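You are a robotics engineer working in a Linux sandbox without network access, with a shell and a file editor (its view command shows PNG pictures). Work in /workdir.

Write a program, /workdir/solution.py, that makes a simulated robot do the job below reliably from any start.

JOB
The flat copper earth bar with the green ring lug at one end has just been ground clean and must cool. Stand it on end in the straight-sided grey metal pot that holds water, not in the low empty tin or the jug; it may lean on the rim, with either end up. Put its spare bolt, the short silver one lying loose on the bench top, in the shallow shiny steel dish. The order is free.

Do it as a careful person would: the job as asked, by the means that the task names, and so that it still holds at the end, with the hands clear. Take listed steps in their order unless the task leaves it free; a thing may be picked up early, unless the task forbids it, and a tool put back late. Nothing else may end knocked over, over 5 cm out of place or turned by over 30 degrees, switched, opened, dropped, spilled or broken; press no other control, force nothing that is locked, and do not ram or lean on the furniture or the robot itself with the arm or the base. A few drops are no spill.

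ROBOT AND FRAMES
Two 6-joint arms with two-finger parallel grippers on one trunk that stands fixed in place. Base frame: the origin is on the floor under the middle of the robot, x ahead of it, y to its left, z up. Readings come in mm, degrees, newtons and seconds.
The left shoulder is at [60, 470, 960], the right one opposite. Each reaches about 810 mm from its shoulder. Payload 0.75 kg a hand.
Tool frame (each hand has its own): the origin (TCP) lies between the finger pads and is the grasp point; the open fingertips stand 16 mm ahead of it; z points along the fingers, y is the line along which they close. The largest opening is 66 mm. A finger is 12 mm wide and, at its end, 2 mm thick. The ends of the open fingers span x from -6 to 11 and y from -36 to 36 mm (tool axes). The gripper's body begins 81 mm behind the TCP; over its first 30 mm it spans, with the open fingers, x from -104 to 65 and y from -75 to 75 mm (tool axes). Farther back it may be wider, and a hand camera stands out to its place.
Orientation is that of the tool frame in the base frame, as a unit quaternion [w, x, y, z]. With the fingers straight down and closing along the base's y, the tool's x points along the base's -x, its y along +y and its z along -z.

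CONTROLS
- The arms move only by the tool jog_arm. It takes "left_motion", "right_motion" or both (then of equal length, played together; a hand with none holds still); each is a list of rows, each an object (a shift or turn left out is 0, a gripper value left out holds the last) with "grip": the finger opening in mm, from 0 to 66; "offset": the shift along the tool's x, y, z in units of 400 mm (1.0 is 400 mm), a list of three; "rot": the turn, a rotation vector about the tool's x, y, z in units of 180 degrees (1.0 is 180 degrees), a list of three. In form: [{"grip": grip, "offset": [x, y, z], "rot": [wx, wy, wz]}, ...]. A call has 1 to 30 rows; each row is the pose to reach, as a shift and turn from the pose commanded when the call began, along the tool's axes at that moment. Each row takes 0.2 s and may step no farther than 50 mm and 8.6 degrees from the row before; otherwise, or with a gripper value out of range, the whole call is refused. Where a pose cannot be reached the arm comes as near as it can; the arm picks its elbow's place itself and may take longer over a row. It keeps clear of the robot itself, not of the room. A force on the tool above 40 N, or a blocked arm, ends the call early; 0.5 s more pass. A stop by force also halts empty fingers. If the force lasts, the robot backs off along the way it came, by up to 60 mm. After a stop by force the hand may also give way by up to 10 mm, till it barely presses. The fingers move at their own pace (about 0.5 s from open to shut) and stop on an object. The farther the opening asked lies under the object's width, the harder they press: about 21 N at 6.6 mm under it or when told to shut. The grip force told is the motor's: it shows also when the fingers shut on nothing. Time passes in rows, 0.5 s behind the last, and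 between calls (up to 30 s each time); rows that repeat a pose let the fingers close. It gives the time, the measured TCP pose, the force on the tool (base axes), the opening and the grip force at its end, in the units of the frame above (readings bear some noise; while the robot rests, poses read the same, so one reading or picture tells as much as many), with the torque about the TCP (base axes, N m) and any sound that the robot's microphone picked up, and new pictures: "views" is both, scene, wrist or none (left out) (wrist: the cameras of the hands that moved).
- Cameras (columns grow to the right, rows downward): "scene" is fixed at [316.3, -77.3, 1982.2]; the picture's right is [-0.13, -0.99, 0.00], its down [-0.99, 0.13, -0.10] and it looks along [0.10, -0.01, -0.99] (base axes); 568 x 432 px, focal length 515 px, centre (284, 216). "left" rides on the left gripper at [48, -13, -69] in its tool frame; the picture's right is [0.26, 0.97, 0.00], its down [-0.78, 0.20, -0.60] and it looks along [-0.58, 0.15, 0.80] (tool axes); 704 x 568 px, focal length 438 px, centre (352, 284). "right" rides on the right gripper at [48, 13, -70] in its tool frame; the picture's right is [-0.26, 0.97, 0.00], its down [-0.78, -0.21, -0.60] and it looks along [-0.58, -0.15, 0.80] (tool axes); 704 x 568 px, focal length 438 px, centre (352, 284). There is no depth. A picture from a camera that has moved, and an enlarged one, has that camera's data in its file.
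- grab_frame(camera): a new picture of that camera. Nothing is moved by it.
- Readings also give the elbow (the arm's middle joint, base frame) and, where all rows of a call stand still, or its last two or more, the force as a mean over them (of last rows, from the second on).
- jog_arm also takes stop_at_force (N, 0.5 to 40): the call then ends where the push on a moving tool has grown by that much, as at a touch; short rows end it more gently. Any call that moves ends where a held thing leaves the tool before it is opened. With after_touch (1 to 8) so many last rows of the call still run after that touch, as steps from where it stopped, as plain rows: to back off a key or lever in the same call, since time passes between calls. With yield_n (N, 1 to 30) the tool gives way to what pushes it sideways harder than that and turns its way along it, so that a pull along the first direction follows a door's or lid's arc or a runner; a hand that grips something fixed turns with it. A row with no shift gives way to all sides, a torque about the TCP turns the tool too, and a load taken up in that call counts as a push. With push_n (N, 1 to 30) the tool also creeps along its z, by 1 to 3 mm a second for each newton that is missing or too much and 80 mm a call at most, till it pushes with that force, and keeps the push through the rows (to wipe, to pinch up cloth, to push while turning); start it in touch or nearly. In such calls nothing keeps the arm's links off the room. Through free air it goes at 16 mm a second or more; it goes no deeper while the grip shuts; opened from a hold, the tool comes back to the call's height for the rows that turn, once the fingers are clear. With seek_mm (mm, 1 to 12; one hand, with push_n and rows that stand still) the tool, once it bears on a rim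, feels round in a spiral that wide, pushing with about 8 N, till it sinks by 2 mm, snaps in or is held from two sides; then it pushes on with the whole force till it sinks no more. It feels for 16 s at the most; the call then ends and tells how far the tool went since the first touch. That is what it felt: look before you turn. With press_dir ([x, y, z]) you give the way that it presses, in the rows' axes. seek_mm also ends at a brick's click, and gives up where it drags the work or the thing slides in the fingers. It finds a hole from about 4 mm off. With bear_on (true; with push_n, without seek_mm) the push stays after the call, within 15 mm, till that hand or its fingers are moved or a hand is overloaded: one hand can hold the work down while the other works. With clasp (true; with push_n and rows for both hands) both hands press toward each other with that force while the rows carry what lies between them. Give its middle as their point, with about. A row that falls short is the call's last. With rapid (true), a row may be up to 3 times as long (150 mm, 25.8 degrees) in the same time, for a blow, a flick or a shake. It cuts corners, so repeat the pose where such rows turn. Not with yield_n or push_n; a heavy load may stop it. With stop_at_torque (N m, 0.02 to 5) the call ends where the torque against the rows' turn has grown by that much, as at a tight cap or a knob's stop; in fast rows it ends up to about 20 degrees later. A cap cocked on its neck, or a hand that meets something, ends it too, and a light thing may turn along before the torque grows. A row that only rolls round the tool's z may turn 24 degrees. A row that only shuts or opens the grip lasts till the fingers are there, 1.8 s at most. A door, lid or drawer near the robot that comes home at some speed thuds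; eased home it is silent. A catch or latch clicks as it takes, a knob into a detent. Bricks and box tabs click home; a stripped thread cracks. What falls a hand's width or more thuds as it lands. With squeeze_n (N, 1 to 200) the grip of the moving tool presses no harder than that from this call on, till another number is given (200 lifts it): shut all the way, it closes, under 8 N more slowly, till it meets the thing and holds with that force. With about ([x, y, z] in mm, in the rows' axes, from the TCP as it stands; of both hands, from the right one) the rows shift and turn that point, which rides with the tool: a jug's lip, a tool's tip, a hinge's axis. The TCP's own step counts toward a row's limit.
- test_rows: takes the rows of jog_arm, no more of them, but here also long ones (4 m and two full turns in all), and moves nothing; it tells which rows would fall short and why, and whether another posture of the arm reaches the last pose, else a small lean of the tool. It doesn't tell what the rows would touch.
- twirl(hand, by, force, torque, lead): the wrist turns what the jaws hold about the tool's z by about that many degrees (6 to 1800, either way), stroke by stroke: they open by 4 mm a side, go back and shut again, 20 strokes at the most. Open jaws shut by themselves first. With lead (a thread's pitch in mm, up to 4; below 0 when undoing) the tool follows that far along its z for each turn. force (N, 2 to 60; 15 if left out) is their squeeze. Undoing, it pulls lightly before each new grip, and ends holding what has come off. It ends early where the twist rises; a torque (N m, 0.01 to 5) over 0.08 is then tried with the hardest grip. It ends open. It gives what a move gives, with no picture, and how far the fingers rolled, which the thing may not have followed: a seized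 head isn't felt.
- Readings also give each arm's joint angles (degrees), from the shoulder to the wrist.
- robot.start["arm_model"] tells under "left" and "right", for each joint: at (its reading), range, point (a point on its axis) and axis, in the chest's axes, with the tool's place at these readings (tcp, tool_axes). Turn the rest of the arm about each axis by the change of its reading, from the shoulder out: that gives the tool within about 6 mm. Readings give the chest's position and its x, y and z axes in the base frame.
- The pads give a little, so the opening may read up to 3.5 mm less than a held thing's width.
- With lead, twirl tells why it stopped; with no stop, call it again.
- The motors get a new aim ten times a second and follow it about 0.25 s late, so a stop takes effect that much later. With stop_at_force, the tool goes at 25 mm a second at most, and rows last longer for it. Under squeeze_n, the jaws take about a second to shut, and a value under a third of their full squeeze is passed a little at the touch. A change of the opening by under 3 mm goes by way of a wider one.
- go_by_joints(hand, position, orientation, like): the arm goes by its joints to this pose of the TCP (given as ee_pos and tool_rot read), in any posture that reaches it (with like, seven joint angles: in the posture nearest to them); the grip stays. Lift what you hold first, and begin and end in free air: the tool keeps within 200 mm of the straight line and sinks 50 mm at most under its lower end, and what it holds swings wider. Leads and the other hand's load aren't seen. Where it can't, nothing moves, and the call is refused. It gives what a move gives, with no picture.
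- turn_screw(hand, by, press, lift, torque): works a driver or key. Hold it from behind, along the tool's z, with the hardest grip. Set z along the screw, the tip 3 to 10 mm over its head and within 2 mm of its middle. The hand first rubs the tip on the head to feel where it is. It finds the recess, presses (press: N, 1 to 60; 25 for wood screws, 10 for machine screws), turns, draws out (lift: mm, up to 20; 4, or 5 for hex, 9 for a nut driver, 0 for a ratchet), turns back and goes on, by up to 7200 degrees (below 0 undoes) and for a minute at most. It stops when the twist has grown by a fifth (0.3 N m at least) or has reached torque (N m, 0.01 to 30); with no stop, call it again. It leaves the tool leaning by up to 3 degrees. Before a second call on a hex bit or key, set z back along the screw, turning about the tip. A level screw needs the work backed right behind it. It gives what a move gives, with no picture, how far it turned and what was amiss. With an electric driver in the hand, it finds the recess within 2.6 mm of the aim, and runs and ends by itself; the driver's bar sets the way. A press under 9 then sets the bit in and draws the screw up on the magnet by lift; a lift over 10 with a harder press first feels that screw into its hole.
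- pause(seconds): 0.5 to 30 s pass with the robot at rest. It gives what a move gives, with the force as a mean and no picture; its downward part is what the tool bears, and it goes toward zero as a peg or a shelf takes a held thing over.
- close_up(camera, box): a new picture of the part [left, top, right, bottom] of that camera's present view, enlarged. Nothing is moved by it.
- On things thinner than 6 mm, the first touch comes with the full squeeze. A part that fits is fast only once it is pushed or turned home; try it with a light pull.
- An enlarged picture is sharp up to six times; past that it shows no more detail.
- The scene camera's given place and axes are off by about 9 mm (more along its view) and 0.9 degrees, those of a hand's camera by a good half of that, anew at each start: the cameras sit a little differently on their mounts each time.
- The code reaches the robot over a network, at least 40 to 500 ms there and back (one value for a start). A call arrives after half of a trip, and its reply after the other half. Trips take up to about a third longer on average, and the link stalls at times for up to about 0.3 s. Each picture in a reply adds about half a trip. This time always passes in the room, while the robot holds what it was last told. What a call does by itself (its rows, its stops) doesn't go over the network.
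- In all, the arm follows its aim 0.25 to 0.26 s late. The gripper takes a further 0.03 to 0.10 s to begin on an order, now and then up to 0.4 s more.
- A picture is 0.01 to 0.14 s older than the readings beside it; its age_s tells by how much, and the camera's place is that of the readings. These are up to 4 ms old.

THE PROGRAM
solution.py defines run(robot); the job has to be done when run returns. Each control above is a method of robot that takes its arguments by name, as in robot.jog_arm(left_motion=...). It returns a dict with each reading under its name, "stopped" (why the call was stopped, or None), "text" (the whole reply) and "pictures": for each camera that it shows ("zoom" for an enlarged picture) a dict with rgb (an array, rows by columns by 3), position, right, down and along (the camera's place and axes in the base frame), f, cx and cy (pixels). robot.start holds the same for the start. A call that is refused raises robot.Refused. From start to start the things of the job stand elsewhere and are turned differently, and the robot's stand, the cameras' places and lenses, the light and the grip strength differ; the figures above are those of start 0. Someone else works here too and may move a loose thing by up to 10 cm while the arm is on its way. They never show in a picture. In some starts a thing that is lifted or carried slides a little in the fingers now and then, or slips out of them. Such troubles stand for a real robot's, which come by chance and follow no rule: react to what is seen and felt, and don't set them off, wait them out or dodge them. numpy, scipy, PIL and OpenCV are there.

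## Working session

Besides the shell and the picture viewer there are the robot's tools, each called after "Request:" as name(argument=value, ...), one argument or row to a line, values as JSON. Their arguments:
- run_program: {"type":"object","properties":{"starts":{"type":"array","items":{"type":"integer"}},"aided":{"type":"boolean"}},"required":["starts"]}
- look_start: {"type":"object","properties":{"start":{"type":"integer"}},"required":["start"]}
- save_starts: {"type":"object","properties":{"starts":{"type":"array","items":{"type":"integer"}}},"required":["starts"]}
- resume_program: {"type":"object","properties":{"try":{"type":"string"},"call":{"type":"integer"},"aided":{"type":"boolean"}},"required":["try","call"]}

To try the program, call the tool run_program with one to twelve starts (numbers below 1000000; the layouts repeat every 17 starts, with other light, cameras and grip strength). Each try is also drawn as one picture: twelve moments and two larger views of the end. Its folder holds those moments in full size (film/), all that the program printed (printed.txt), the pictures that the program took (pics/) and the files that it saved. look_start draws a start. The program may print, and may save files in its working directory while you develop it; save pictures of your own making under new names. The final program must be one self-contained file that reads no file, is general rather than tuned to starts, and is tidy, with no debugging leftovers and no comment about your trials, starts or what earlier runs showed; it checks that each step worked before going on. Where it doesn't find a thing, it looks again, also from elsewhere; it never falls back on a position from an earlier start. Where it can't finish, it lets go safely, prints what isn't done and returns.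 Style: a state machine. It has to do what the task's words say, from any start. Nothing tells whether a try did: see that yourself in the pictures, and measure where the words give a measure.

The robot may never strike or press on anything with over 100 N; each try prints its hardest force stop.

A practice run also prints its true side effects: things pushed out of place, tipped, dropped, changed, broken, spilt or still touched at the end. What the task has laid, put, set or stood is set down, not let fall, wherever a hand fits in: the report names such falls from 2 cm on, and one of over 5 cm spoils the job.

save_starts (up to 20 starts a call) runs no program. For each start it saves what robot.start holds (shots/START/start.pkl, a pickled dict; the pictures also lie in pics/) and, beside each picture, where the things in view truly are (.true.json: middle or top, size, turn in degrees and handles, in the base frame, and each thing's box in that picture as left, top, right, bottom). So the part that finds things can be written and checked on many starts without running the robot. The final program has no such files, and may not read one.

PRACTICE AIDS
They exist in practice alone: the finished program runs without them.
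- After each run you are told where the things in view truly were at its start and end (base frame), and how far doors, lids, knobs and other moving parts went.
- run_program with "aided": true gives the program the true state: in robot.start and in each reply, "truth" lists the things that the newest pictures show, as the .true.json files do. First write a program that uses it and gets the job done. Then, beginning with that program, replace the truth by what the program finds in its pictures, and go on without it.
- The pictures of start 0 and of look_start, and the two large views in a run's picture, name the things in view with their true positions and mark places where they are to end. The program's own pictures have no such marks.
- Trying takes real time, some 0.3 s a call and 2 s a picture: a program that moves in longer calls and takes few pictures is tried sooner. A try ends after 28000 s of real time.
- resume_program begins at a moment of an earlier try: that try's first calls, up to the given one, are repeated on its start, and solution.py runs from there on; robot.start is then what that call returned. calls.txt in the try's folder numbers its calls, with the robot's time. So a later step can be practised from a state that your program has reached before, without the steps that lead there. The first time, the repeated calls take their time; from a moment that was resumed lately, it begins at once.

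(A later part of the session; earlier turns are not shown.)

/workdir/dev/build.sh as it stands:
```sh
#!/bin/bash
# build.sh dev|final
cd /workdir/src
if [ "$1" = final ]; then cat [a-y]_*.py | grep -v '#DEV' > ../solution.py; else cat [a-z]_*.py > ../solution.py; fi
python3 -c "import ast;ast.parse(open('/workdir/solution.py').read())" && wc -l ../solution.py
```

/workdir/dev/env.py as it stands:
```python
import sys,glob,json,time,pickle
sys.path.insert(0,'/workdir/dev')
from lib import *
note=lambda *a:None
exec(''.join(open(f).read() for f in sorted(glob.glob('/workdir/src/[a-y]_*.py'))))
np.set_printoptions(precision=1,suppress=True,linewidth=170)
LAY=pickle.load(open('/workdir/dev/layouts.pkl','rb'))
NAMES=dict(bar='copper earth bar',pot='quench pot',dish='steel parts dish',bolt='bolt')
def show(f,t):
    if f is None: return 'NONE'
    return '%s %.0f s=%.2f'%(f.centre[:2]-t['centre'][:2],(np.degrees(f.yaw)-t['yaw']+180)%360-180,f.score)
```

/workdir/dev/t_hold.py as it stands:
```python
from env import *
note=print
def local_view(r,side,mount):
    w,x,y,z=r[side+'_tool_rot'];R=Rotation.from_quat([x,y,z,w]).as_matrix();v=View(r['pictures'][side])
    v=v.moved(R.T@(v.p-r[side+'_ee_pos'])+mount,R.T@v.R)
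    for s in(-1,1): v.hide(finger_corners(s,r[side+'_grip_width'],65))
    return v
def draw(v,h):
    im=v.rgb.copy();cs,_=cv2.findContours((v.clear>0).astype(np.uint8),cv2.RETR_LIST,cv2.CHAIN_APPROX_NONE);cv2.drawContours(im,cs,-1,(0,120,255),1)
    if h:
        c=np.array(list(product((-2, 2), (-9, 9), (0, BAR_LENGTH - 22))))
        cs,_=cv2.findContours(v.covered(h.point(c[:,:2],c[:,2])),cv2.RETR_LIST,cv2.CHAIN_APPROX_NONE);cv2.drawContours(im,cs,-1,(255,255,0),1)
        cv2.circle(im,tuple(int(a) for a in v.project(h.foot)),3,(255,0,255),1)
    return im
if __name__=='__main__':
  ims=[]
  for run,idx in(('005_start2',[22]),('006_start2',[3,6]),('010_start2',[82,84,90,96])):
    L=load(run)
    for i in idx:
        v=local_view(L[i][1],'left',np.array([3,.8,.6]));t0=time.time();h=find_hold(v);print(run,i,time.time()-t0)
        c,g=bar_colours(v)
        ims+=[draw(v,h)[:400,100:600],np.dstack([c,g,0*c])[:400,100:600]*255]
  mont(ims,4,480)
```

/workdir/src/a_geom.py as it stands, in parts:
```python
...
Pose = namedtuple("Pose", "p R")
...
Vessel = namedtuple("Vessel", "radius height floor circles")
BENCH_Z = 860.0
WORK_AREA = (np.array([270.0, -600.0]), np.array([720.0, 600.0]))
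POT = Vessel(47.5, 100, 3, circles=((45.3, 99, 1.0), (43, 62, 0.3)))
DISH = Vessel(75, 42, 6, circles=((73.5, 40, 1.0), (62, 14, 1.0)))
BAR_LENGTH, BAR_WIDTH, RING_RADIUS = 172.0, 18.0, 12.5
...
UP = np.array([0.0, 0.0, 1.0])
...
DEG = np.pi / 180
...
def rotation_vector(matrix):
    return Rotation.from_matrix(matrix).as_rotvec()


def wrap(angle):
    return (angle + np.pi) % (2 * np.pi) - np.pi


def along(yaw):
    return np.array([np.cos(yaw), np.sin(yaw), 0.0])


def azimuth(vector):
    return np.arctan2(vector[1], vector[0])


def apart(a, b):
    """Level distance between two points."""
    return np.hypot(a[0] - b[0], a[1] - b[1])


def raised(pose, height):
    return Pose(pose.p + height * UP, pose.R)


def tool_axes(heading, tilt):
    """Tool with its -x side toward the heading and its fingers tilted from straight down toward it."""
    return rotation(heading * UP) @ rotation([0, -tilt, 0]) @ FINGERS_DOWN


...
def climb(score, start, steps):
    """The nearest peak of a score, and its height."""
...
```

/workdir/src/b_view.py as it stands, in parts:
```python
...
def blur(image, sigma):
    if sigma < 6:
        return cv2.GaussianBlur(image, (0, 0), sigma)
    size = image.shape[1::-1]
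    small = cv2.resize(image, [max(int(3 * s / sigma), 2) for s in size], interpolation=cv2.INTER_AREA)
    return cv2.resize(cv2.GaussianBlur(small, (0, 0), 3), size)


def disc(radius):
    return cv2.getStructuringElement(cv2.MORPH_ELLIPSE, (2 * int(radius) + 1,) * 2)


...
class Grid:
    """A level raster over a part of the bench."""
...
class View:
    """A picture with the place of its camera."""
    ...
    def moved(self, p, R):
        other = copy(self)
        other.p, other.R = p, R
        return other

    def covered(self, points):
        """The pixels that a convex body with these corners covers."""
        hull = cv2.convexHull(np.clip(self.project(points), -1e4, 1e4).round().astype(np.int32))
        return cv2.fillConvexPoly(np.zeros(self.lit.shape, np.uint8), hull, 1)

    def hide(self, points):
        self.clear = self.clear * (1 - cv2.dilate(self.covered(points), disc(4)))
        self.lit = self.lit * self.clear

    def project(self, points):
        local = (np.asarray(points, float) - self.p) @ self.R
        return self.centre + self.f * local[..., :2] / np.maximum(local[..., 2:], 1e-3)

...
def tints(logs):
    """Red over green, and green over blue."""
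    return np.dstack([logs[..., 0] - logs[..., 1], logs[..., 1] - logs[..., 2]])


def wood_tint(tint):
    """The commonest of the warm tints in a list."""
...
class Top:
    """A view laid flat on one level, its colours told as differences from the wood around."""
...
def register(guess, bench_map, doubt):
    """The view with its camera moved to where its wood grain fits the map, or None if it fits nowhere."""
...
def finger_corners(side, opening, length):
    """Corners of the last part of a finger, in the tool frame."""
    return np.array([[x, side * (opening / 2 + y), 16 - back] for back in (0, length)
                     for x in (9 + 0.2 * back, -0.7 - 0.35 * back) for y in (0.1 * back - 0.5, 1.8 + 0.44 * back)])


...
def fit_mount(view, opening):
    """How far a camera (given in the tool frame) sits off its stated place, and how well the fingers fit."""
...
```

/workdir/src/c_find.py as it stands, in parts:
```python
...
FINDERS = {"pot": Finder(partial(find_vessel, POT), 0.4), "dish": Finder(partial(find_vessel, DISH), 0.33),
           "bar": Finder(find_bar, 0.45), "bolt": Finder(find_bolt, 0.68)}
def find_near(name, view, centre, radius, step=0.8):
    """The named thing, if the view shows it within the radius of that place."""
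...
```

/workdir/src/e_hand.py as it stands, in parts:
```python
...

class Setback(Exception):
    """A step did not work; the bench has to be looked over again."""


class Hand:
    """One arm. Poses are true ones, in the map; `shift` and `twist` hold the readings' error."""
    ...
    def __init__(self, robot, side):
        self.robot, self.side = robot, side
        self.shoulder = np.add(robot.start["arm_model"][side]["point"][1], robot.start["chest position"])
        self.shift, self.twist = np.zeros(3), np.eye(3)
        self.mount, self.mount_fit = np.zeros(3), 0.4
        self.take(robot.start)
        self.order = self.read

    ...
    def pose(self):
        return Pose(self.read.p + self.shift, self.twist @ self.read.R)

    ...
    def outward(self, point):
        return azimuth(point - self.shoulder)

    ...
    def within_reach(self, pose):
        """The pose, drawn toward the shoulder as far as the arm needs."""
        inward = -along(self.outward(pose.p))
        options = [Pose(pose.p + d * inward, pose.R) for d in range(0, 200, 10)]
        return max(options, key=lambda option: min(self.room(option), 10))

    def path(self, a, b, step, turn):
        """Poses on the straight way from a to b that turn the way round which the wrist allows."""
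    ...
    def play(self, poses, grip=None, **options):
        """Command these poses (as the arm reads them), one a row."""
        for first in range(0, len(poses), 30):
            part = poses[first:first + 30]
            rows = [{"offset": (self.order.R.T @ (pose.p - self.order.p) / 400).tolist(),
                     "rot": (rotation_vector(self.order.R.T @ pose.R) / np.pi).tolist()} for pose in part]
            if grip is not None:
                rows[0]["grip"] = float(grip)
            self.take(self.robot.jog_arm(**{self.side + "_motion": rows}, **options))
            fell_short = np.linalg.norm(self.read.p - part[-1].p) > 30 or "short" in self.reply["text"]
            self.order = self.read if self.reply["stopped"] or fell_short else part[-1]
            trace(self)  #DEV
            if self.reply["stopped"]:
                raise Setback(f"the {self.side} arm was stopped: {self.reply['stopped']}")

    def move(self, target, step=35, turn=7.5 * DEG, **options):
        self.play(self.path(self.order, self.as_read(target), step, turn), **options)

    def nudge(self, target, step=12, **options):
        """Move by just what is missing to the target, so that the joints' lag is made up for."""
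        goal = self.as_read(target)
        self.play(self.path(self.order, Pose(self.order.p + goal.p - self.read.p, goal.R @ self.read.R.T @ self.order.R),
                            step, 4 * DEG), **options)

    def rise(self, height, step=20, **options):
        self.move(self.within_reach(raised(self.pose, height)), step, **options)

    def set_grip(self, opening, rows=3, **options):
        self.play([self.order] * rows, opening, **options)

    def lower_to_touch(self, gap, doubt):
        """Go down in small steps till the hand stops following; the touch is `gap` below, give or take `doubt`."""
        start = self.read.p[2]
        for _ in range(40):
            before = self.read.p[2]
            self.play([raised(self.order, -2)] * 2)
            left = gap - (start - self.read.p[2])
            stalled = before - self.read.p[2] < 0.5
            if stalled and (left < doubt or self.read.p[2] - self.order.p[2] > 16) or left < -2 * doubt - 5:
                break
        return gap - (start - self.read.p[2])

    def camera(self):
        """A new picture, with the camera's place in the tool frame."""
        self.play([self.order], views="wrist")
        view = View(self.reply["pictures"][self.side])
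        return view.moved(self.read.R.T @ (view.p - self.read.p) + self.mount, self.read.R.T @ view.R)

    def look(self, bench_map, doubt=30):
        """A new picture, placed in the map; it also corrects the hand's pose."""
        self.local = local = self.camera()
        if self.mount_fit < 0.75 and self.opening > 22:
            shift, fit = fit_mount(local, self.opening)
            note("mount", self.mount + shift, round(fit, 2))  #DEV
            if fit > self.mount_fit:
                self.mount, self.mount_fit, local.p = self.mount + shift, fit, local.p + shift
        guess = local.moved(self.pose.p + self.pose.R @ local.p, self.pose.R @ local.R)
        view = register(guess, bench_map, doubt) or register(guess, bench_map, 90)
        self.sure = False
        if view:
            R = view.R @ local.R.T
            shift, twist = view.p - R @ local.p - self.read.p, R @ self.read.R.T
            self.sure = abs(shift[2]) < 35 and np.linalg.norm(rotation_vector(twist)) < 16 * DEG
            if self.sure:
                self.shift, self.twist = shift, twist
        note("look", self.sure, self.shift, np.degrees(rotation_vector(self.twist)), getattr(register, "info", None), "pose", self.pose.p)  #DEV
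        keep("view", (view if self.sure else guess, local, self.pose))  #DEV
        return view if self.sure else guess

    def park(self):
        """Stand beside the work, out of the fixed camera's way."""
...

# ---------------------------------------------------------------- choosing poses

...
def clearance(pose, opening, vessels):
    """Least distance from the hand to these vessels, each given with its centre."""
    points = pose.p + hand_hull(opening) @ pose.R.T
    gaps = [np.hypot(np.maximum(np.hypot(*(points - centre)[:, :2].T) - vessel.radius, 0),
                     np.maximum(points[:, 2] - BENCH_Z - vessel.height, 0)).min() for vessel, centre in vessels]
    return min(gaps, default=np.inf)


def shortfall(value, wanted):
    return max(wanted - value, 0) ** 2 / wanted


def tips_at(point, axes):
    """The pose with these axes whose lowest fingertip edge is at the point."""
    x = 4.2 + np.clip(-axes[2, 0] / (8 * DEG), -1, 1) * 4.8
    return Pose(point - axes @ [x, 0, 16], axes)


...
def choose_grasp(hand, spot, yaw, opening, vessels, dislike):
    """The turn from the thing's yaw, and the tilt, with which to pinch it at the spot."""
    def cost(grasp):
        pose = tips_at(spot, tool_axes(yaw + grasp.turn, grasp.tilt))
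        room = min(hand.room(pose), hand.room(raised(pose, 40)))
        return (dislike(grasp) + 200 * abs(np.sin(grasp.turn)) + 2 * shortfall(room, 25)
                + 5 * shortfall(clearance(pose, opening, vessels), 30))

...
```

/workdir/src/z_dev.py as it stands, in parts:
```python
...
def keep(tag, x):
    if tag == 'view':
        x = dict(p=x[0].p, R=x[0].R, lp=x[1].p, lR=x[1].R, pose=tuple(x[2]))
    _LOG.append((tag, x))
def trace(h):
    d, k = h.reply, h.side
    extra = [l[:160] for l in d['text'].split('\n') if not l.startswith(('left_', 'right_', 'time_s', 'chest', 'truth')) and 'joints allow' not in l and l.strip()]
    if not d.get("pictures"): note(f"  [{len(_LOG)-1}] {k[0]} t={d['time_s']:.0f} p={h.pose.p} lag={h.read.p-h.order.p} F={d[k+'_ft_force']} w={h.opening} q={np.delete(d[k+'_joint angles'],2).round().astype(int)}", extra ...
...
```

View /tmp/v.png

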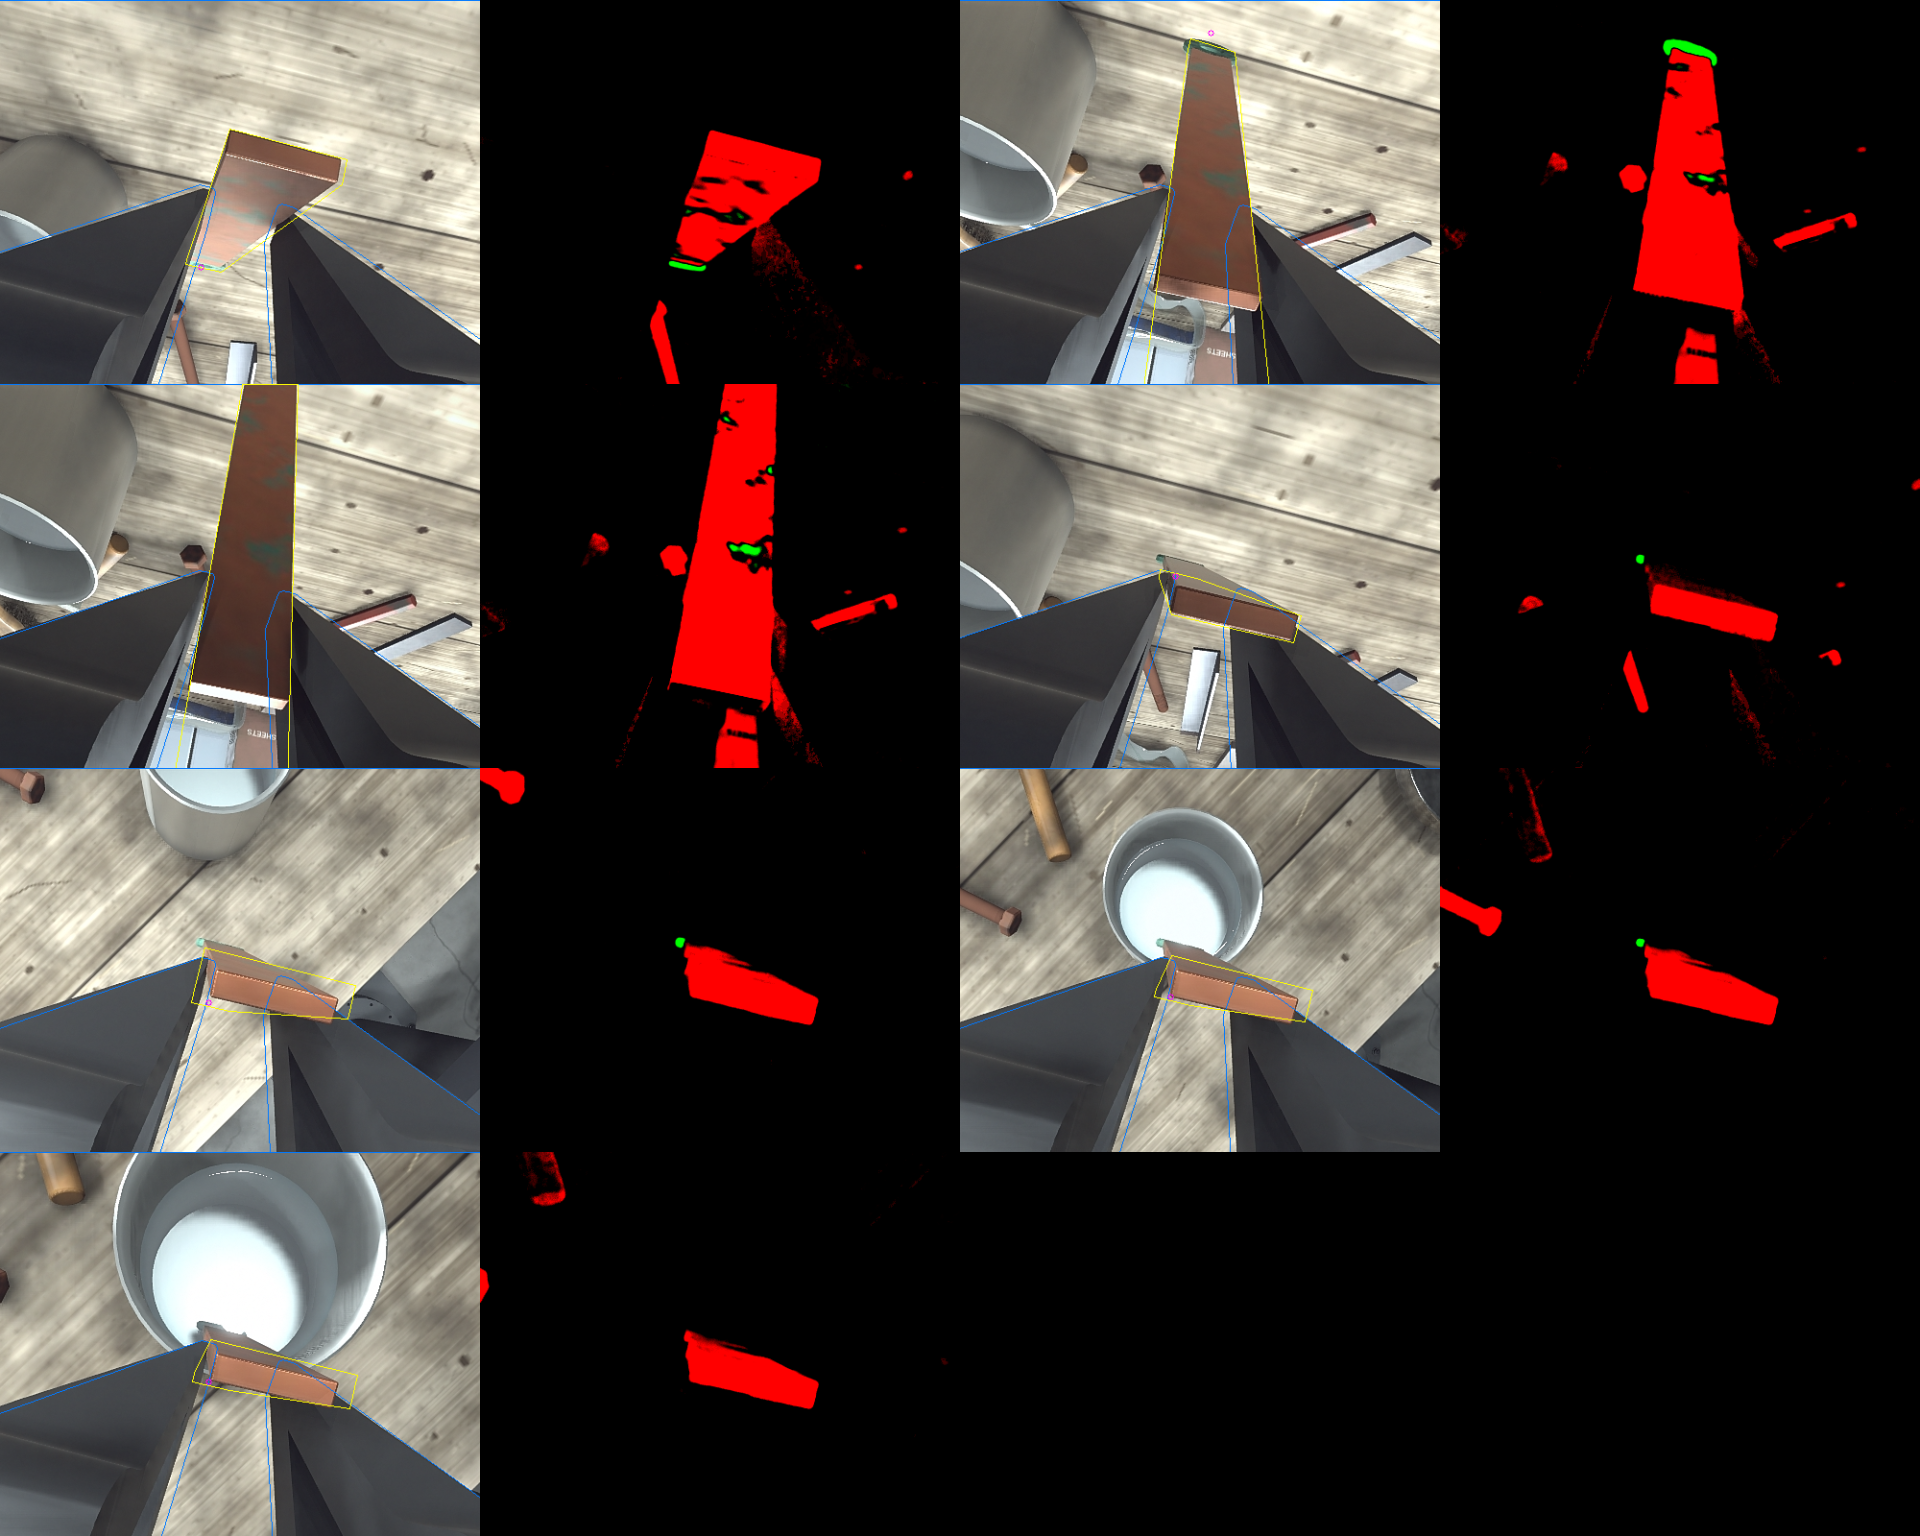

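```bash
cd /workdir/src; cat > d_held.py <<'E'
# ---------------------------------------------------------------- the bar in the hand and in the pot

BAR_INSET = 35.0
STRIP_CORNERS = np.array(list(product((-2, 2), (-BAR_WIDTH / 2, BAR_WIDTH / 2), (0, BAR_LENGTH - 22))))
RING_CORNERS = np.array([[x, RING_RADIUS * np.sin(a), BAR_LENGTH - RING_RADIUS * (1 + np.cos(a))]
                         for x in (-2, 2) for a in np.arange(0, 360, 30) * DEG])


class Hold(namedtuple("Hold", "bend stub x y skew")):
    """The bar in the tool frame: it passes the fingertips at (x, y), bent from z toward -x, `stub` from its end."""

    def points(self, on_bar):
        """Points given as (along the bar's thickness, along its width, from its plain end)."""
        c, s = np.cos(self.bend), np.sin(self.bend)
        axes = np.array([[c, 0, s], [0, 1, 0], [-s, self.skew, c]])
        return (np.asarray(on_bar) - [0, 0, self.stub]) @ axes + [self.x, self.y, 14]

    @property
    def foot(self):
        return self.points([0, 0, BAR_LENGTH])


def bar_colours(view):
    """How much each pixel looks like copper, and like the green of the ring (each from 0 to 1)."""
    tint = tints(np.log(blur(view.rgb, 1.0).astype(np.float32) + 10))
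    red, yellow = np.moveaxis(tint - wood_tint(tint[::5, ::5][view.lit[::5, ::5] > 0]), -1, 0)
    copper = np.clip((red - 0.7 * np.maximum(yellow, 0) - 0.02) / 0.08, 0, 1)
    green = np.clip((1.2 * np.minimum(yellow, 0) - red - 0.04) / 0.1, 0, 1)
    return copper, green


def sum_under(view, image, corners):
    """The sum of an image over the pixels that a convex body covers."""
    hull = cv2.convexHull(np.clip(view.project(corners), -2000, 2000).astype(np.float32))[:, 0]
    low = np.clip(hull.min(0), 0, view.size - 1).astype(int)
    high = np.clip(hull.max(0) + 2, low + 1, view.size).astype(int)
    part = image[low[1]:high[1], low[0]:high[0]]
    mask = cv2.fillConvexPoly(np.zeros(part.shape, np.uint8), (16 * (hull - low)).astype(np.int32), 255, cv2.LINE_AA, 4)
    return float(np.einsum("ij,ij", part, mask.astype(np.float32))) / 255


def find_hold(view):
    """How the bar lies in the fingers, from a hand camera's view in the tool frame; None if it is not there."""
    copper, green = bar_colours(view)
    strip = np.maximum(copper, 0.5 * green) * 1.6 - 0.6 * (view.rgb.min(2) < 235)
    strip, ring = np.minimum(strip, 1).astype(np.float32), 6 * green - 0.1
    usual, spread = np.array([0, BAR_INSET, 5, 0, 0]), np.array([np.inf, 15, 4, 2, 2 * DEG])

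    def score(x):
        hold = Hold(*x)
        return (sum_under(view, strip, hold.points(STRIP_CORNERS)) + sum_under(view, ring, hold.points(RING_CORNERS))
                - 40 * (((x - usual) / spread) ** 2).sum())

    starts = sorted(map(np.array, product(np.arange(-40, 70, 2.5) * DEG, range(10, 50, 6), (1, 5, 9), [0], [0])), key=score)
    x, value = max((climb(score, x, [2 * DEG, 3, 1.5, 1, DEG]) for x in starts[-6:]), key=lambda pair: pair[1])
    note("hold", np.degrees(x[0]), x[1:4], np.degrees(x[4]), round(value))  #DEV
    return Hold(*x) if value > 500 else None


E
python3 - <<'E'
s=open('b_view.py').read()
s=s.replace('''    def covered(self, points):
        """The pixels that a convex body with these corners covers."""
        hull = cv2.convexHull(np.clip(self.project(points), -1e4, 1e4).round().astype(np.int32))
        return cv2.fillConvexPoly(np.zeros(self.lit.shape, np.uint8), hull, 1)

    def hide(self, points):
        self.clear = self.clear * (1 - cv2.dilate(self.covered(points), disc(4)))
        self.lit = self.lit * self.clear
''','''    def hide(self, corners):
        """Leave out what a convex body with these corners covers."""
        hull = cv2.convexHull(np.clip(self.project(corners), -1e4, 1e4).round().astype(np.int32))
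        covered = cv2.fillConvexPoly(np.zeros(self.lit.shape, np.uint8), hull, 1)
        self.clear = self.clear * (1 - cv2.dilate(covered, disc(4)))
        self.lit = self.lit * self.clear
''')
open('b_view.py','w').write(s)
s=open('../dev/t_hold.py').read()
a=s.index("        c=np.array(list");b=s.index("        cv2.circle")
s=s[:a]+"        for C in(STRIP_CORNERS,RING_CORNERS): cv2.polylines(im,[cv2.convexHull(v.project(h.points(C)).round().astype(np.int32))],True,(255,255,0),1)\n"+s[b:]
s=s.replace("note=print","import env;env.note=print").replace("ims+=[draw(v,h)[:400,100:600],np.dstack([c,g,0*c])[:400,100:600]*255]","ims+=[draw(v,h)[:400,100:600]]")
open('../dev/t_hold.py','w').write(s)
E
cd ../dev; python3 t_hold.py
```

```text
hold 42.28630619663618 [26.  10.6  1. ] 0.5986659622166507 10724
005_start2 22 1.1922268867492676
hold -3.9724021181129117 [28.   9.3  0.5] 0.059997608580037415 21948
006_start2 3 1.2586841583251953
hold -17.7716384273025 [26.9  9.9  0.6] 0.23691576336398312 23420
006_start2 6 1.0257282257080078
hold 25.439892605442726 [33.9  6.9  1.6] 1.5327024412144277 3940
010_start2 82 0.9372470378875732
hold 22.416474644886662 [33.4  9.8  0.3] -0.2541549557784834 6220
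010_start2 84 0.8896627426147461
hold 22.599585241536975 [33.5  9.8  0.2] -0.46248406095748174 5934
010_start2 90 1.1348826885223389
hold 23.755838171552856 [34.1  9.   0.3] 0.5207195866776044 5351
010_start2 96 0.6984438896179199
```

View /tmp/v.png

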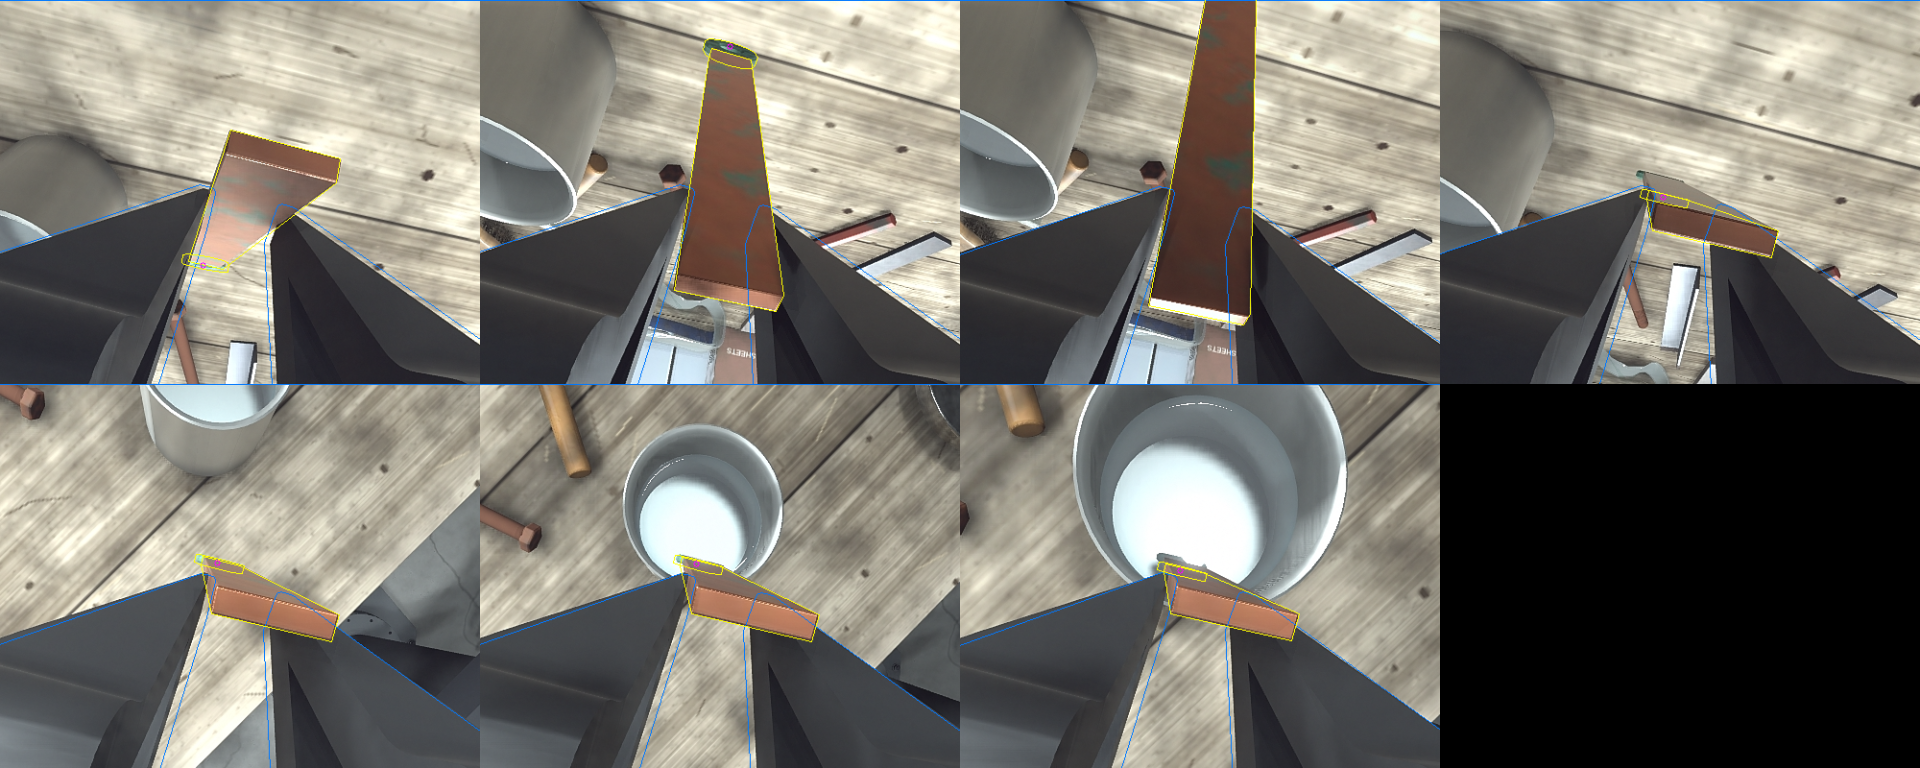

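```bash
cd /workdir/src; python3 - <<'E'
s=open('e_hand.py').read()
s=s.replace("        self.mount, self.mount_fit = np.zeros(3), 0.4\n","        self.mounts = []\n        self.holding = None\n")
a=s.index("    def lower_to_touch");b=s.index("# ---------------------------------------------------------------- choosing poses")
s=s[:a]+'''    def lower_to_touch(self, gap, doubt):
        """Go down in small steps till the hand stops following; the touch is `gap` below, give or take `doubt`."""
        heights = [self.read.p[2]]
        for _ in range(40):
            self.play([raised(self.order, -2)] * 2)
            heights.append(self.read.p[2])
            left = gap - (heights[0] - heights[-1])
            idle_steps = sum(height - heights[-1] < 1.2 for height in heights[:-1])
            if idle_steps >= (3 if left < doubt else 9) or left < -2 * doubt:
                break
        self.play([raised(self.order, 2)])
        note("touch", left)  #DEV
        return left

    def camera(self):
        """A new picture, with the camera's place in the tool frame and the fingers left out."""
        self.play([self.order], views="wrist")
        view = View(self.reply["pictures"][self.side])
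        view = view.moved(self.read.R.T @ (view.p - self.read.p), self.read.R.T @ view.R)
        if not self.holding and len(self.mounts) < 4:
            self.mounts.append(fit_mount(view, self.opening))
            note("mount", self.mounts[-1])  #DEV
        best = max(fit for _, fit in self.mounts)
        view.p = view.p + np.median([shift for shift, fit in self.mounts if fit >= min(best, 0.7 * best)], 0)
        for side in (-1, 1):
            view.hide(finger_corners(side, self.opening, 65))
        return view

    def look(self, bench_map, doubt=30, local=None):
        """A picture placed in the map; where it fits the map, it also corrects the hand's pose."""
        local = local or self.camera()
        guess = local.moved(self.pose.p + self.pose.R @ local.p, self.pose.R @ local.R)
        view = register(guess, bench_map, doubt) or register(guess, bench_map, 90) or guess
        R = view.R @ local.R.T
        shift, twist = view.p - R @ local.p - self.read.p, R @ self.read.R.T
        if abs(shift[2]) < 35 and np.linalg.norm(rotation_vector(twist)) < 16 * DEG:
            self.shift, self.twist = shift, twist
        else:
            view = guess
        note("look", "UNSURE" if view is guess else "", self.shift, np.degrees(rotation_vector(self.twist)), getattr(register, "info", None), "pose", self.pose.p)  #DEV
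        keep("view", (view, local, self.pose))  #DEV
        return view

    def check_hold(self):
        """Make sure that the fingers are still kept apart by what they hold."""
        low, high = GRIP_WIDTHS[self.holding]
        if not low < self.opening < high:
            name, self.holding = self.holding, None
            raise Setback(f"the {name} is not in the fingers")

    def park(self):
        """Stand beside the work, out of the fixed camera's way; what is held stays over the bench."""
        side = np.sign(self.shoulder[1])
        target = Pose(np.array([430, 450 * side, 1100] if self.holding else [280, 490 * side, 1160.0]), tool_axes(0, 0))
        if np.linalg.norm(self.order.p - target.p) > 30:
            self.play(self.path(self.order, target, 40, 7.5 * DEG), None if self.holding else 66)


'''+s[b:]
s=s.replace('''            if self.reply["stopped"]:
                raise Setback(f"the {self.side} arm was stopped: {self.reply['stopped']}")
''','''            if self.holding:
                self.check_hold()
            if self.reply["stopped"]:
                raise Setback(f"the {self.side} arm was stopped: {self.reply['stopped']}")
''')
s=s.replace('''class Setback(Exception):''','''GRIP_WIDTHS = {"bolt": (5, 21), "bar": (13.5, 22)}


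class Setback(Exception):''')
s=s.replace('''    def set_grip(self, opening, rows=3, **options):
        self.play([self.order] * rows, opening, **options)
''','''    def squeeze(self, force=200, rows=3):
        self.play([self.order] * rows, 0, squeeze_n=force)

    def let_go(self, opening):
        self.holding = None
        self.play([self.order] * 4, opening, squeeze_n=200)
''')
s=s.replace("2 * shortfall(room, 25)","shortfall(room, 40)")
open('e_hand.py','w').write(s)
s=open('a_geom.py').read()
s=s.replace("POT = Vessel(47.5, 100, 3,","POT = Vessel(47.5, 100, 4,")
open('a_geom.py','w').write(s)
s=open('c_find.py').read()
s=s.rstrip()+'''


def trace_again(name, view, thing):
    """The lying thing as a view from close by shows it, if it is still where it was."""
    fit, height, least = (fit_bolt, 8, 0.5) if name == "bolt" else (fit_bar, 4, 0.5)
    found = fit(Top(view, Grid(thing.centre - 110, thing.centre + 110, 0.7), BENCH_Z + height),
                np.r_[thing.centre[:2], thing.yaw])
    note("again", found.centre - thing.centre, np.degrees(found.yaw - thing.yaw), found.score)  #DEV
    return found if found.score > least and apart(found.centre, thing.centre) < 10 else None


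'''
open('c_find.py','w').write(s)
E
cat > f_job.py <<'E'
# ---------------------------------------------------------------- the job

OPENINGS = {"bolt": 28.0, "bar": 36.0}
TARGETS = {"bolt": "dish", "bar": "pot"}
ENTRY_HEIGHT = POT.height + 30
TRIES = 6


class Job:
    """A state machine: each state is a method that returns the next state, or None at the end."""

    def __init__(self, robot):
        self.robot = robot
        self.hands = [Hand(robot, "left"), Hand(robot, "right")]
        self.hand = self.hands[0]
        self.scene, self.map, self.things = None, [], {}
        self.done = {"bolt": False, "bar": False}
        self.tries = {"bolt": 0, "bar": 0}

    def run(self):
        state = self.survey
        for _ in range(100):
            note("==", state.__name__)  #DEV
            try:
                state = state()
            except Setback as setback:
                print(f"{state.__name__}: {setback}")
                note("SETBACK", setback)  #DEV
                state = self.back_off
            if state is None:
                break

    # -------- looking

    def close_up(self, centre, radius):
        scene = self.scene
        half = radius * scene.f / ((centre - scene.p) @ scene.R[:, 2]) * scene.size / scene.size[1]
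        middle = np.clip(scene.project(centre), half, scene.size - half)
        box = np.r_[middle - half, middle + half].round().astype(int).tolist()
        self.map.append(View(self.robot.close_up(camera="scene", box=box)["pictures"]["zoom"]))
        return self.map[-1]

    def locate(self, name):
        search, least = FINDERS[name]
        for rough in search(self.scene, *WORK_AREA, 1.8)[:3]:
            if rough.score > 0.75 * least:
                thing = find_near(name, self.close_up(rough.centre, 150), rough.centre, 25)
                if thing:
                    return thing
        return None

    def vessels(self):
        return [(vessel, self.things[name].centre) for name, vessel in (("pot", POT), ("dish", DISH))
                if self.things.get(name)]

    def survey(self):
        for hand in self.hands:
            hand.park()
        self.scene = View(self.robot.grab_frame(camera="scene")["pictures"]["scene"])
        self.map = [self.scene]
        self.things = {name: self.locate(name) for name in FINDERS}
        for name, pick, place in (("bolt", self.pick_bolt, self.place_bolt), ("bar", self.pick_bar, self.turn_bar)):
            if (self.things[name] or self.hand.holding == name) and self.tries[name] < TRIES:
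                self.tries[name] += 1
                return place if self.hand.holding else pick
        return None

    def back_off(self):
        hand = self.hand
        hand.rise(max(BENCH_Z + (270 if hand.holding == "bar" else 190) - hand.pose.p[2], 0))
        return self.survey

    # -------- picking up

    def pinch(self, name, offset, dislike):
        """Bring the open fingers down round a lying thing, `offset` from its middle, and shut them."""
        thing, opening = self.things[name], OPENINGS[name]
        hand = self.hand = min(self.hands, key=lambda hand: apart(hand.shoulder, thing.centre))

        def spot():
            return thing.centre + offset * along(thing.yaw)

        def above(height):
            return tips_at(spot() + height * UP, tool_axes(heading, grasp.tilt))

        grasp = choose_grasp(hand, spot(), thing.yaw, opening, self.vessels(), dislike)
        heading = thing.yaw + grasp.turn
        note("grasp", np.degrees(grasp), hand.room(above(0)), clearance(above(0), opening, self.vessels()))  #DEV
        over = thing.centre - (55 if name == "bar" else 10) * along(heading) + 170 * UP
        hand.move(hand.within_reach(Pose(over, tool_axes(heading, 0))))
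        view = hand.look(self.map, 70)
        self.map.insert(0, view)
        thing = find_near(name, view, thing.centre, 20)
        if thing:
            hand.move(above(45), 20, grip=opening)
        for height in (16, 6, 6):
            thing = thing and trace_again(name, hand.look(self.map), thing)
            if not thing:
                raise Setback(f"the {name} is not where it was")
            if height > 6 or np.linalg.norm(hand.pose.p - above(height).p) > 5:
                hand.nudge(above(height))
        note("miss", hand.pose.p - above(6).p)  #DEV
        if hand.lower_to_touch(hand.pose.p[2] - above(0).p[2], 4) > 8:
            raise Setback(f"the fingers do not get down beside the {name}")
        hand.squeeze()
        hand.holding = name
        hand.check_hold()

    def pick_bolt(self):
        self.pinch("bolt", 3.5, lambda grasp: abs(grasp.tilt / DEG - 10) / 2)
        self.hand.rise(100)
        return self.place_bolt

    def pick_bar(self):
        def dislike(grasp):
            return abs(grasp.tilt / DEG - BEST_TILT) / 2 if np.cos(grasp.turn) > 0 else 20 + abs(grasp.tilt / DEG + 10) / 2

        self.pinch("bar", BAR_INSET - BAR_LENGTH / 2, dislike)
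        self.hand.squeeze(5)
        self.hand.rise(175, 10)
        self.hand.squeeze()
        find_hold(self.hand.camera())  #DEV
        return self.turn_bar

    # -------- putting in place

    def place_bolt(self):
        hand, dish = self.hand, self.things["dish"]
        radial = hand.outward(dish.centre)
        others = [entry for entry in self.vessels() if entry[0] is POT]

        def above(height, turn, tilt):
            return tips_at(dish.centre + (DISH.floor + height) * UP, tool_axes(radial + turn, tilt))

        def cost(way):
            return (abs(way[1] / DEG - 10) + 5 * abs(way[0]) + shortfall(hand.room(above(60, *way)), 40)
                    + 5 * shortfall(clearance(above(0, *way), OPENINGS["bolt"], others), 30))

        way = min(product(np.arange(-60, 61, 20) * DEG, np.arange(0, 41, 10) * DEG), key=cost)
        note("place", np.degrees(way))  #DEV
        hand.move(hand.within_reach(Pose(dish.centre - 25 * along(radial) + 135 * UP, tool_axes(radial, 0))), 25)
        dish = find_near("dish", hand.look(self.map, 50), dish.centre, 30, 1.2)
        if not dish:
            raise Setback("the dish is not where it was")
        hand.move(above(45, *way), 20)
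        hand.look(self.map)
        hand.nudge(above(12, *way))
        hand.look(self.map)
        hand.lower_to_touch(hand.pose.p[2] - above(0, *way).p[2], 10)
        hand.let_go(OPENINGS["bolt"])
        hand.rise(110)
        hand.look(self.map)
        return self.survey

    def measure_hold(self, view):
        hold = find_hold(view)
        if not hold:
            raise Setback("the bar is not seen in the fingers")
        return hold

    def choose_stance(self, bend):
        """The heading, from the pot's side of the arm, and the lean with which to bring the bar in."""
        hand, pot = self.hand, self.things["pot"]
        hold = Hold(bend, BAR_INSET, 5, 0, 0)
        turned = wrap(azimuth(-hand.pose.R[:, 0]) - hand.outward(hand.pose.p))

        def cost(stance):
            room = min(hand.room(standing(hold, pot.centre, hand.outward(pot.centre) + stance[0], stance[1], height))
                       for height in (0, ENTRY_HEIGHT))
            return abs(stance[1] / DEG - 20) + shortfall(room, 50) + 5 * abs(stance[0] - turned)

        return min(product(np.outer([-1, 1], np.arange(130, 161, 10)).ravel() * DEG, np.arange(12, 29, 4) * DEG), key=cost)

    def turn_bar(self):
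        """Turn the hand so that its camera looks down past the bar, and let the bar hang down there."""
        hand = self.hand
        turn, _ = self.choose_stance(15 * DEG)
        here = hand.pose.p
        hand.move(hand.within_reach(Pose(np.r_[here[:2], BENCH_Z + 260], tool_axes(hand.outward(here) + turn, -35 * DEG))), 20, 6 * DEG)
        for force in (5, 3, 2):
            if self.measure_hold(hand.camera()).bend > 5 * DEG:
                break
            hand.squeeze(force, 6)
            hand.squeeze()
        return self.place_bar

    def place_bar(self):
        hand, pot = self.hand, self.things["pot"]

        def look():
            local = hand.camera()
            return hand.look(self.map, 50, local), self.measure_hold(local)

        _, hold = look()
        turn, lean = self.choose_stance(hold.bend)
        note("place", np.degrees([turn, lean]))  #DEV
        heading = hand.outward(pot.centre) + turn
        hand.move(standing(hold, pot.centre, heading, lean, ENTRY_HEIGHT), 20)
        view, hold = look()
        pot = find_near("pot", view, pot.centre, 30, 1.0)
        if not pot:
            raise Setback("the pot is not where it was")
        for height in (75, 25):
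            hand.nudge(standing(hold, pot.centre, heading, lean, height))
            _, hold = look()
        hand.nudge(standing(hold, pot.centre, heading, lean, 10))
        hand.lower_to_touch(hand.pose.p[2] - standing(hold, pot.centre, heading, lean, 0).p[2], 8)
        note("miss", hand.pose.p - standing(hold, pot.centre, heading, lean, 0).p)  #DEV
        hand.camera()  #DEV
        hand.let_go(OPENINGS["bar"])
        hand.move(hand.within_reach(Pose(hand.pose.p - 60 * hand.pose.R[:, 2] + 50 * UP, hand.pose.R)), 15)
        hand.look(self.map)
        return self.survey


BEST_TILT = 10


def run(robot):
    Job(robot).run()
E
cat >> e_hand.py <<'E'
def standing(hold, pot_centre, heading, lean, height):
    """The hand's pose with the bar's foot so high over the pot's floor and its top leaning toward the heading.

    Down on the floor the bar all but touches the rim; higher up its foot is over the middle of the pot.
    """
    axes = tool_axes(heading, -lean - hold.bend)
    toward_rim = np.interp(height, (0, 60), (35 - (POT.height - POT.floor) * np.tan(lean), -3))
    return Pose(pot_centre + toward_rim * along(heading) + (POT.floor + height) * UP - axes @ hold.foot, axes)


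E
../dev/build.sh dev; cat > ../dev/sum.sh <<'E'
#!/bin/bash
# sum.sh RUNNO : condensed traces
for d in /workdir/runs/$1_start*; do echo "#### $(basename $d)"; grep -E "^(==|SETBACK|grasp|place|touch|miss|hold|Trace|[A-Za-z]*Error|cpu)|UNSURE|stopped|short|heard|\(' bar'" $d/trace.txt | sed -E "s/np.float(32|64)//g; s/ +/ /g; s/.*pic \['[a-z]*'\] \[\(' bar', \[[^]]*\], ([^,]*), ([^,]*), (.*)\)\]/<\2 \3>/" | cut -c1-200 | tr '\n' ';' | sed 's/;== /\n/g'; echo; done
E
chmod +x ../dev/sum.sh
```

```text
1012 ../solution.py
```

Request:
run_program(
  starts=[26,28,32],
  aided=true,
)

```text
start 26: the program ran to its end; ended at 168 s after 89 calls; force stops 0; side effects: none; picture: runs/011_start26/film.png
truly, at the start (base frame, mm): copper earth bar middle [461.0, 348.0, 862.0], turned -65.0 degrees; quench pot middle [507.0, 187.0, 910.0], turned 86.0 degrees; bolt middle [423.0, -267.0, 868.0], turned -120.0 degrees; steel parts dish middle [435.0, -39.0, 881.0], turned 156.0 degrees
truly, at the end (base frame, mm): copper earth bar middle [493.0, 179.0, 931.0], turned 14.0 degrees; quench pot middle [507.0, 187.0, 910.0], turned 86.0 degrees; bolt middle [431.0, -43.0, 882.0], turned -135.0 degrees; steel parts dish middle [435.0, -40.0, 881.0], turned 156.0 degrees; vice jaw middle [357.0, -535.0, 930.0], slid to 0.0 (shut 0.0, open 80.0); vice screw bar middle [283.0, -535.0, 906.0], turned to 0.0 degrees (shut 0.0, open 200.0)
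truly, parts that move: vice jaw slides from 0 (shut) to 80 (open) mm: 0 at the start, 0 to 0 on the way, 0 at the end; vice screw bar turns from 0 (shut) to 200 (open) degrees: 0 at the start, 0 to 0 on the way, 0 at the end; rag drawer slides from 0 (shut) to 320 (open) mm: 0 at the start, 0 to 0 on the way, 0 at the end; tool drawer slides from 0 (shut) to 320 (open) mm: 0 at the start, 0 to 0 on the way, 0 at the end; grinder drawer slides from 0 (shut) to 320 (open) mm: 0 at the start, 0 to 0 on the way, 0 at the end

start 28: the program ran to its end; ended at 213 s after 96 calls; force stops 0; side effects: none; picture: runs/011_start28/film.png
truly, at the start (base frame, mm): copper earth bar middle [433.0, 237.0, 862.0], turned 140.0 degrees; quench pot middle [379.0, 43.0, 910.0], turned 89.0 degrees; bolt middle [422.0, -375.0, 868.0], turned 22.0 degrees; steel parts dish middle [368.0, -223.0, 881.0], turned -127.0 degrees; stone cover middle [325.0, 667.0, 975.0], turned to 0.0 degrees (shut 0.0, open 85.0); sanding block middle [575.0, -175.0, 875.0], turned -32.0 degrees; plaited rope middle [471.0, 758.0, 971.0]; plaited rope middle [582.0, 684.0, 949.0]; plaited rope middle [500.0, 785.0, 986.0]; plaited rope middle [477.0, 804.0, 982.0]; steel base plate middle [610.0, -295.0, 865.0], turned -90.0 degrees; wheel dresser middle [601.0, -1.0, 869.0], turned -29.0 degrees; bit case lid middle [581.0, 763.0, 991.0], turned to -0.0 degrees (shut 0.0, open 110.0); upturned wooden box middle [509.0, 779.0, 910.0], turned -90.0 degrees; pliers handle middle [575.0, 779.0, 1004.0], turned to 0.0 degrees (shut 0.0, open 30.0); bit case middle [579.0, 763.0, 973.0], turned -82.0 degrees
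truly, at the end (base frame, mm): copper earth bar middle [366.0, 51.0, 930.0], turned -22.0 degrees; quench pot middle [379.0, 43.0, 910.0], turned 89.0 degrees; bolt middle [367.0, -219.0, 882.0], turned 38.0 degrees; steel parts dish middle [368.0, -223.0, 881.0], turned -127.0 degrees; stone cover middle [325.0, 667.0, 975.0], turned to 0.0 degrees (shut 0.0, open 85.0); vice jaw middle [257.0, -685.0, 930.0], slid to 0.0 (shut 0.0, open 80.0); vice screw bar middle [183.0, -685.0, 906.0], turned to 0.0 degrees (shut 0.0, open 200.0); plaited rope middle [500.0, 785.0, 986.0]; plaited rope middle [582.0, 684.0, 949.0]; rag drawer middle [432.0, -468.0, 753.0], slid to 0.0 (shut 0.0, open 320.0); upturned wooden box middle [509.0, 779.0, 910.0], turned -90.0 degrees
truly, parts that move: stone cover turns from 0 (shut) to 85 (open) degrees: 0 at the start, 0 to 0 on the way, 0 at the end; bit case lid turns from 0 (shut) to 110 (open) degrees: -0 at the start, -0 to -0 on the way, -0 at the end; pliers handle turns from 0 (shut) to 30 (open) degrees: 0 at the start, 0 to 0 on the way, 0 at the end; vice jaw slides from 0 (shut) to 80 (open) mm: 0 at the start, 0 to 0 on the way, 0 at the end; vice screw bar turns from 0 (shut) to 200 (open) degrees: 0 at the start, 0 to 0 on the way, 0 at the end; rag drawer slides from 0 (shut) to 320 (open) mm: 0 at the start, 0 to 0 on the way, 0 at the end; jack release valve turns from 0 (shut) to 180 (open) degrees: 0 at the start, 0 to 0 on the way, 0 at the end; jack pump lever turns from -8 (shut) to 40 (open) degrees: -0 at the start, -0 to -0 on the way, -0 at the end

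start 32: the program ran to its end; ended at 206 s after 115 calls; force stops 0; side effects: none; picture: runs/011_start32/film.png
truly, at the start (base frame, mm): copper earth bar middle [530.0, 173.0, 862.0], turned -109.0 degrees; quench pot middle [467.0, 4.0, 910.0], turned 146.0 degrees; bolt middle [419.0, -411.0, 868.0], turned -83.0 degrees; steel parts dish middle [492.0, -175.0, 881.0], turned 81.0 degrees; stone cover catch middle [474.0, 714.0, 1052.0], turned to 0.0 degrees (shut 0.0, open 90.0); stone cover middle [425.0, 717.0, 975.0], turned to 0.0 degrees (shut 0.0, open 85.0); tool rest middle [330.0, 761.0, 966.0], slid to 0.0 (shut 0.0, open 16.0); grinding wheel middle [420.0, 747.0, 975.0], turned to 0.0 degrees (shut 0.0, open 360.0)
truly, at the end (base frame, mm): copper earth bar middle [455.0, 12.0, 931.0], turned -30.0 degrees; quench pot middle [467.0, 4.0, 910.0], turned 146.0 degrees; bolt middle [488.0, -177.0, 882.0], turned -142.0 degrees; steel parts dish middle [493.0, -176.0, 881.0], turned 81.0 degrees; vice jaw middle [357.0, -635.0, 930.0], slid to 0.0 (shut 0.0, open 80.0); vice screw bar middle [283.0, -635.0, 906.0], turned to 0.0 degrees (shut 0.0, open 200.0); stone cover middle [425.0, 717.0, 975.0], turned to 0.0 degrees (shut 0.0, open 85.0)
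truly, parts that move: stone cover catch turns from 0 (shut) to 90 (open) degrees: 0 at the start, 0 to 0 on the way, 0 at the end; stone cover turns from 0 (shut) to 85 (open) degrees: 0 at the start, 0 to 0 on the way, 0 at the end; tool rest slides from 0 (shut) to 16 (open) mm: 0 at the start, 0 to 0 on the way, 0 at the end; grinding wheel turns from 0 (shut) to 360 (open) degrees: 0 at the start, 0 to 0 on the way, 0 at the end; vice jaw slides from 0 (shut) to 80 (open) mm: 0 at the start, 0 to 0 on the way, 0 at the end; vice screw bar turns from 0 (shut) to 200 (open) degrees: 0 at the start, 0 to 0 on the way, 0 at the end; rag drawer slides from 0 (shut) to 320 (open) mm: 0 at the start, 0 to 0 on the way, 0 at the end; tool drawer slides from 0 (shut) to 320 (open) mm: 0 at the start, 0 to 0 on the way, 0 at the end
```

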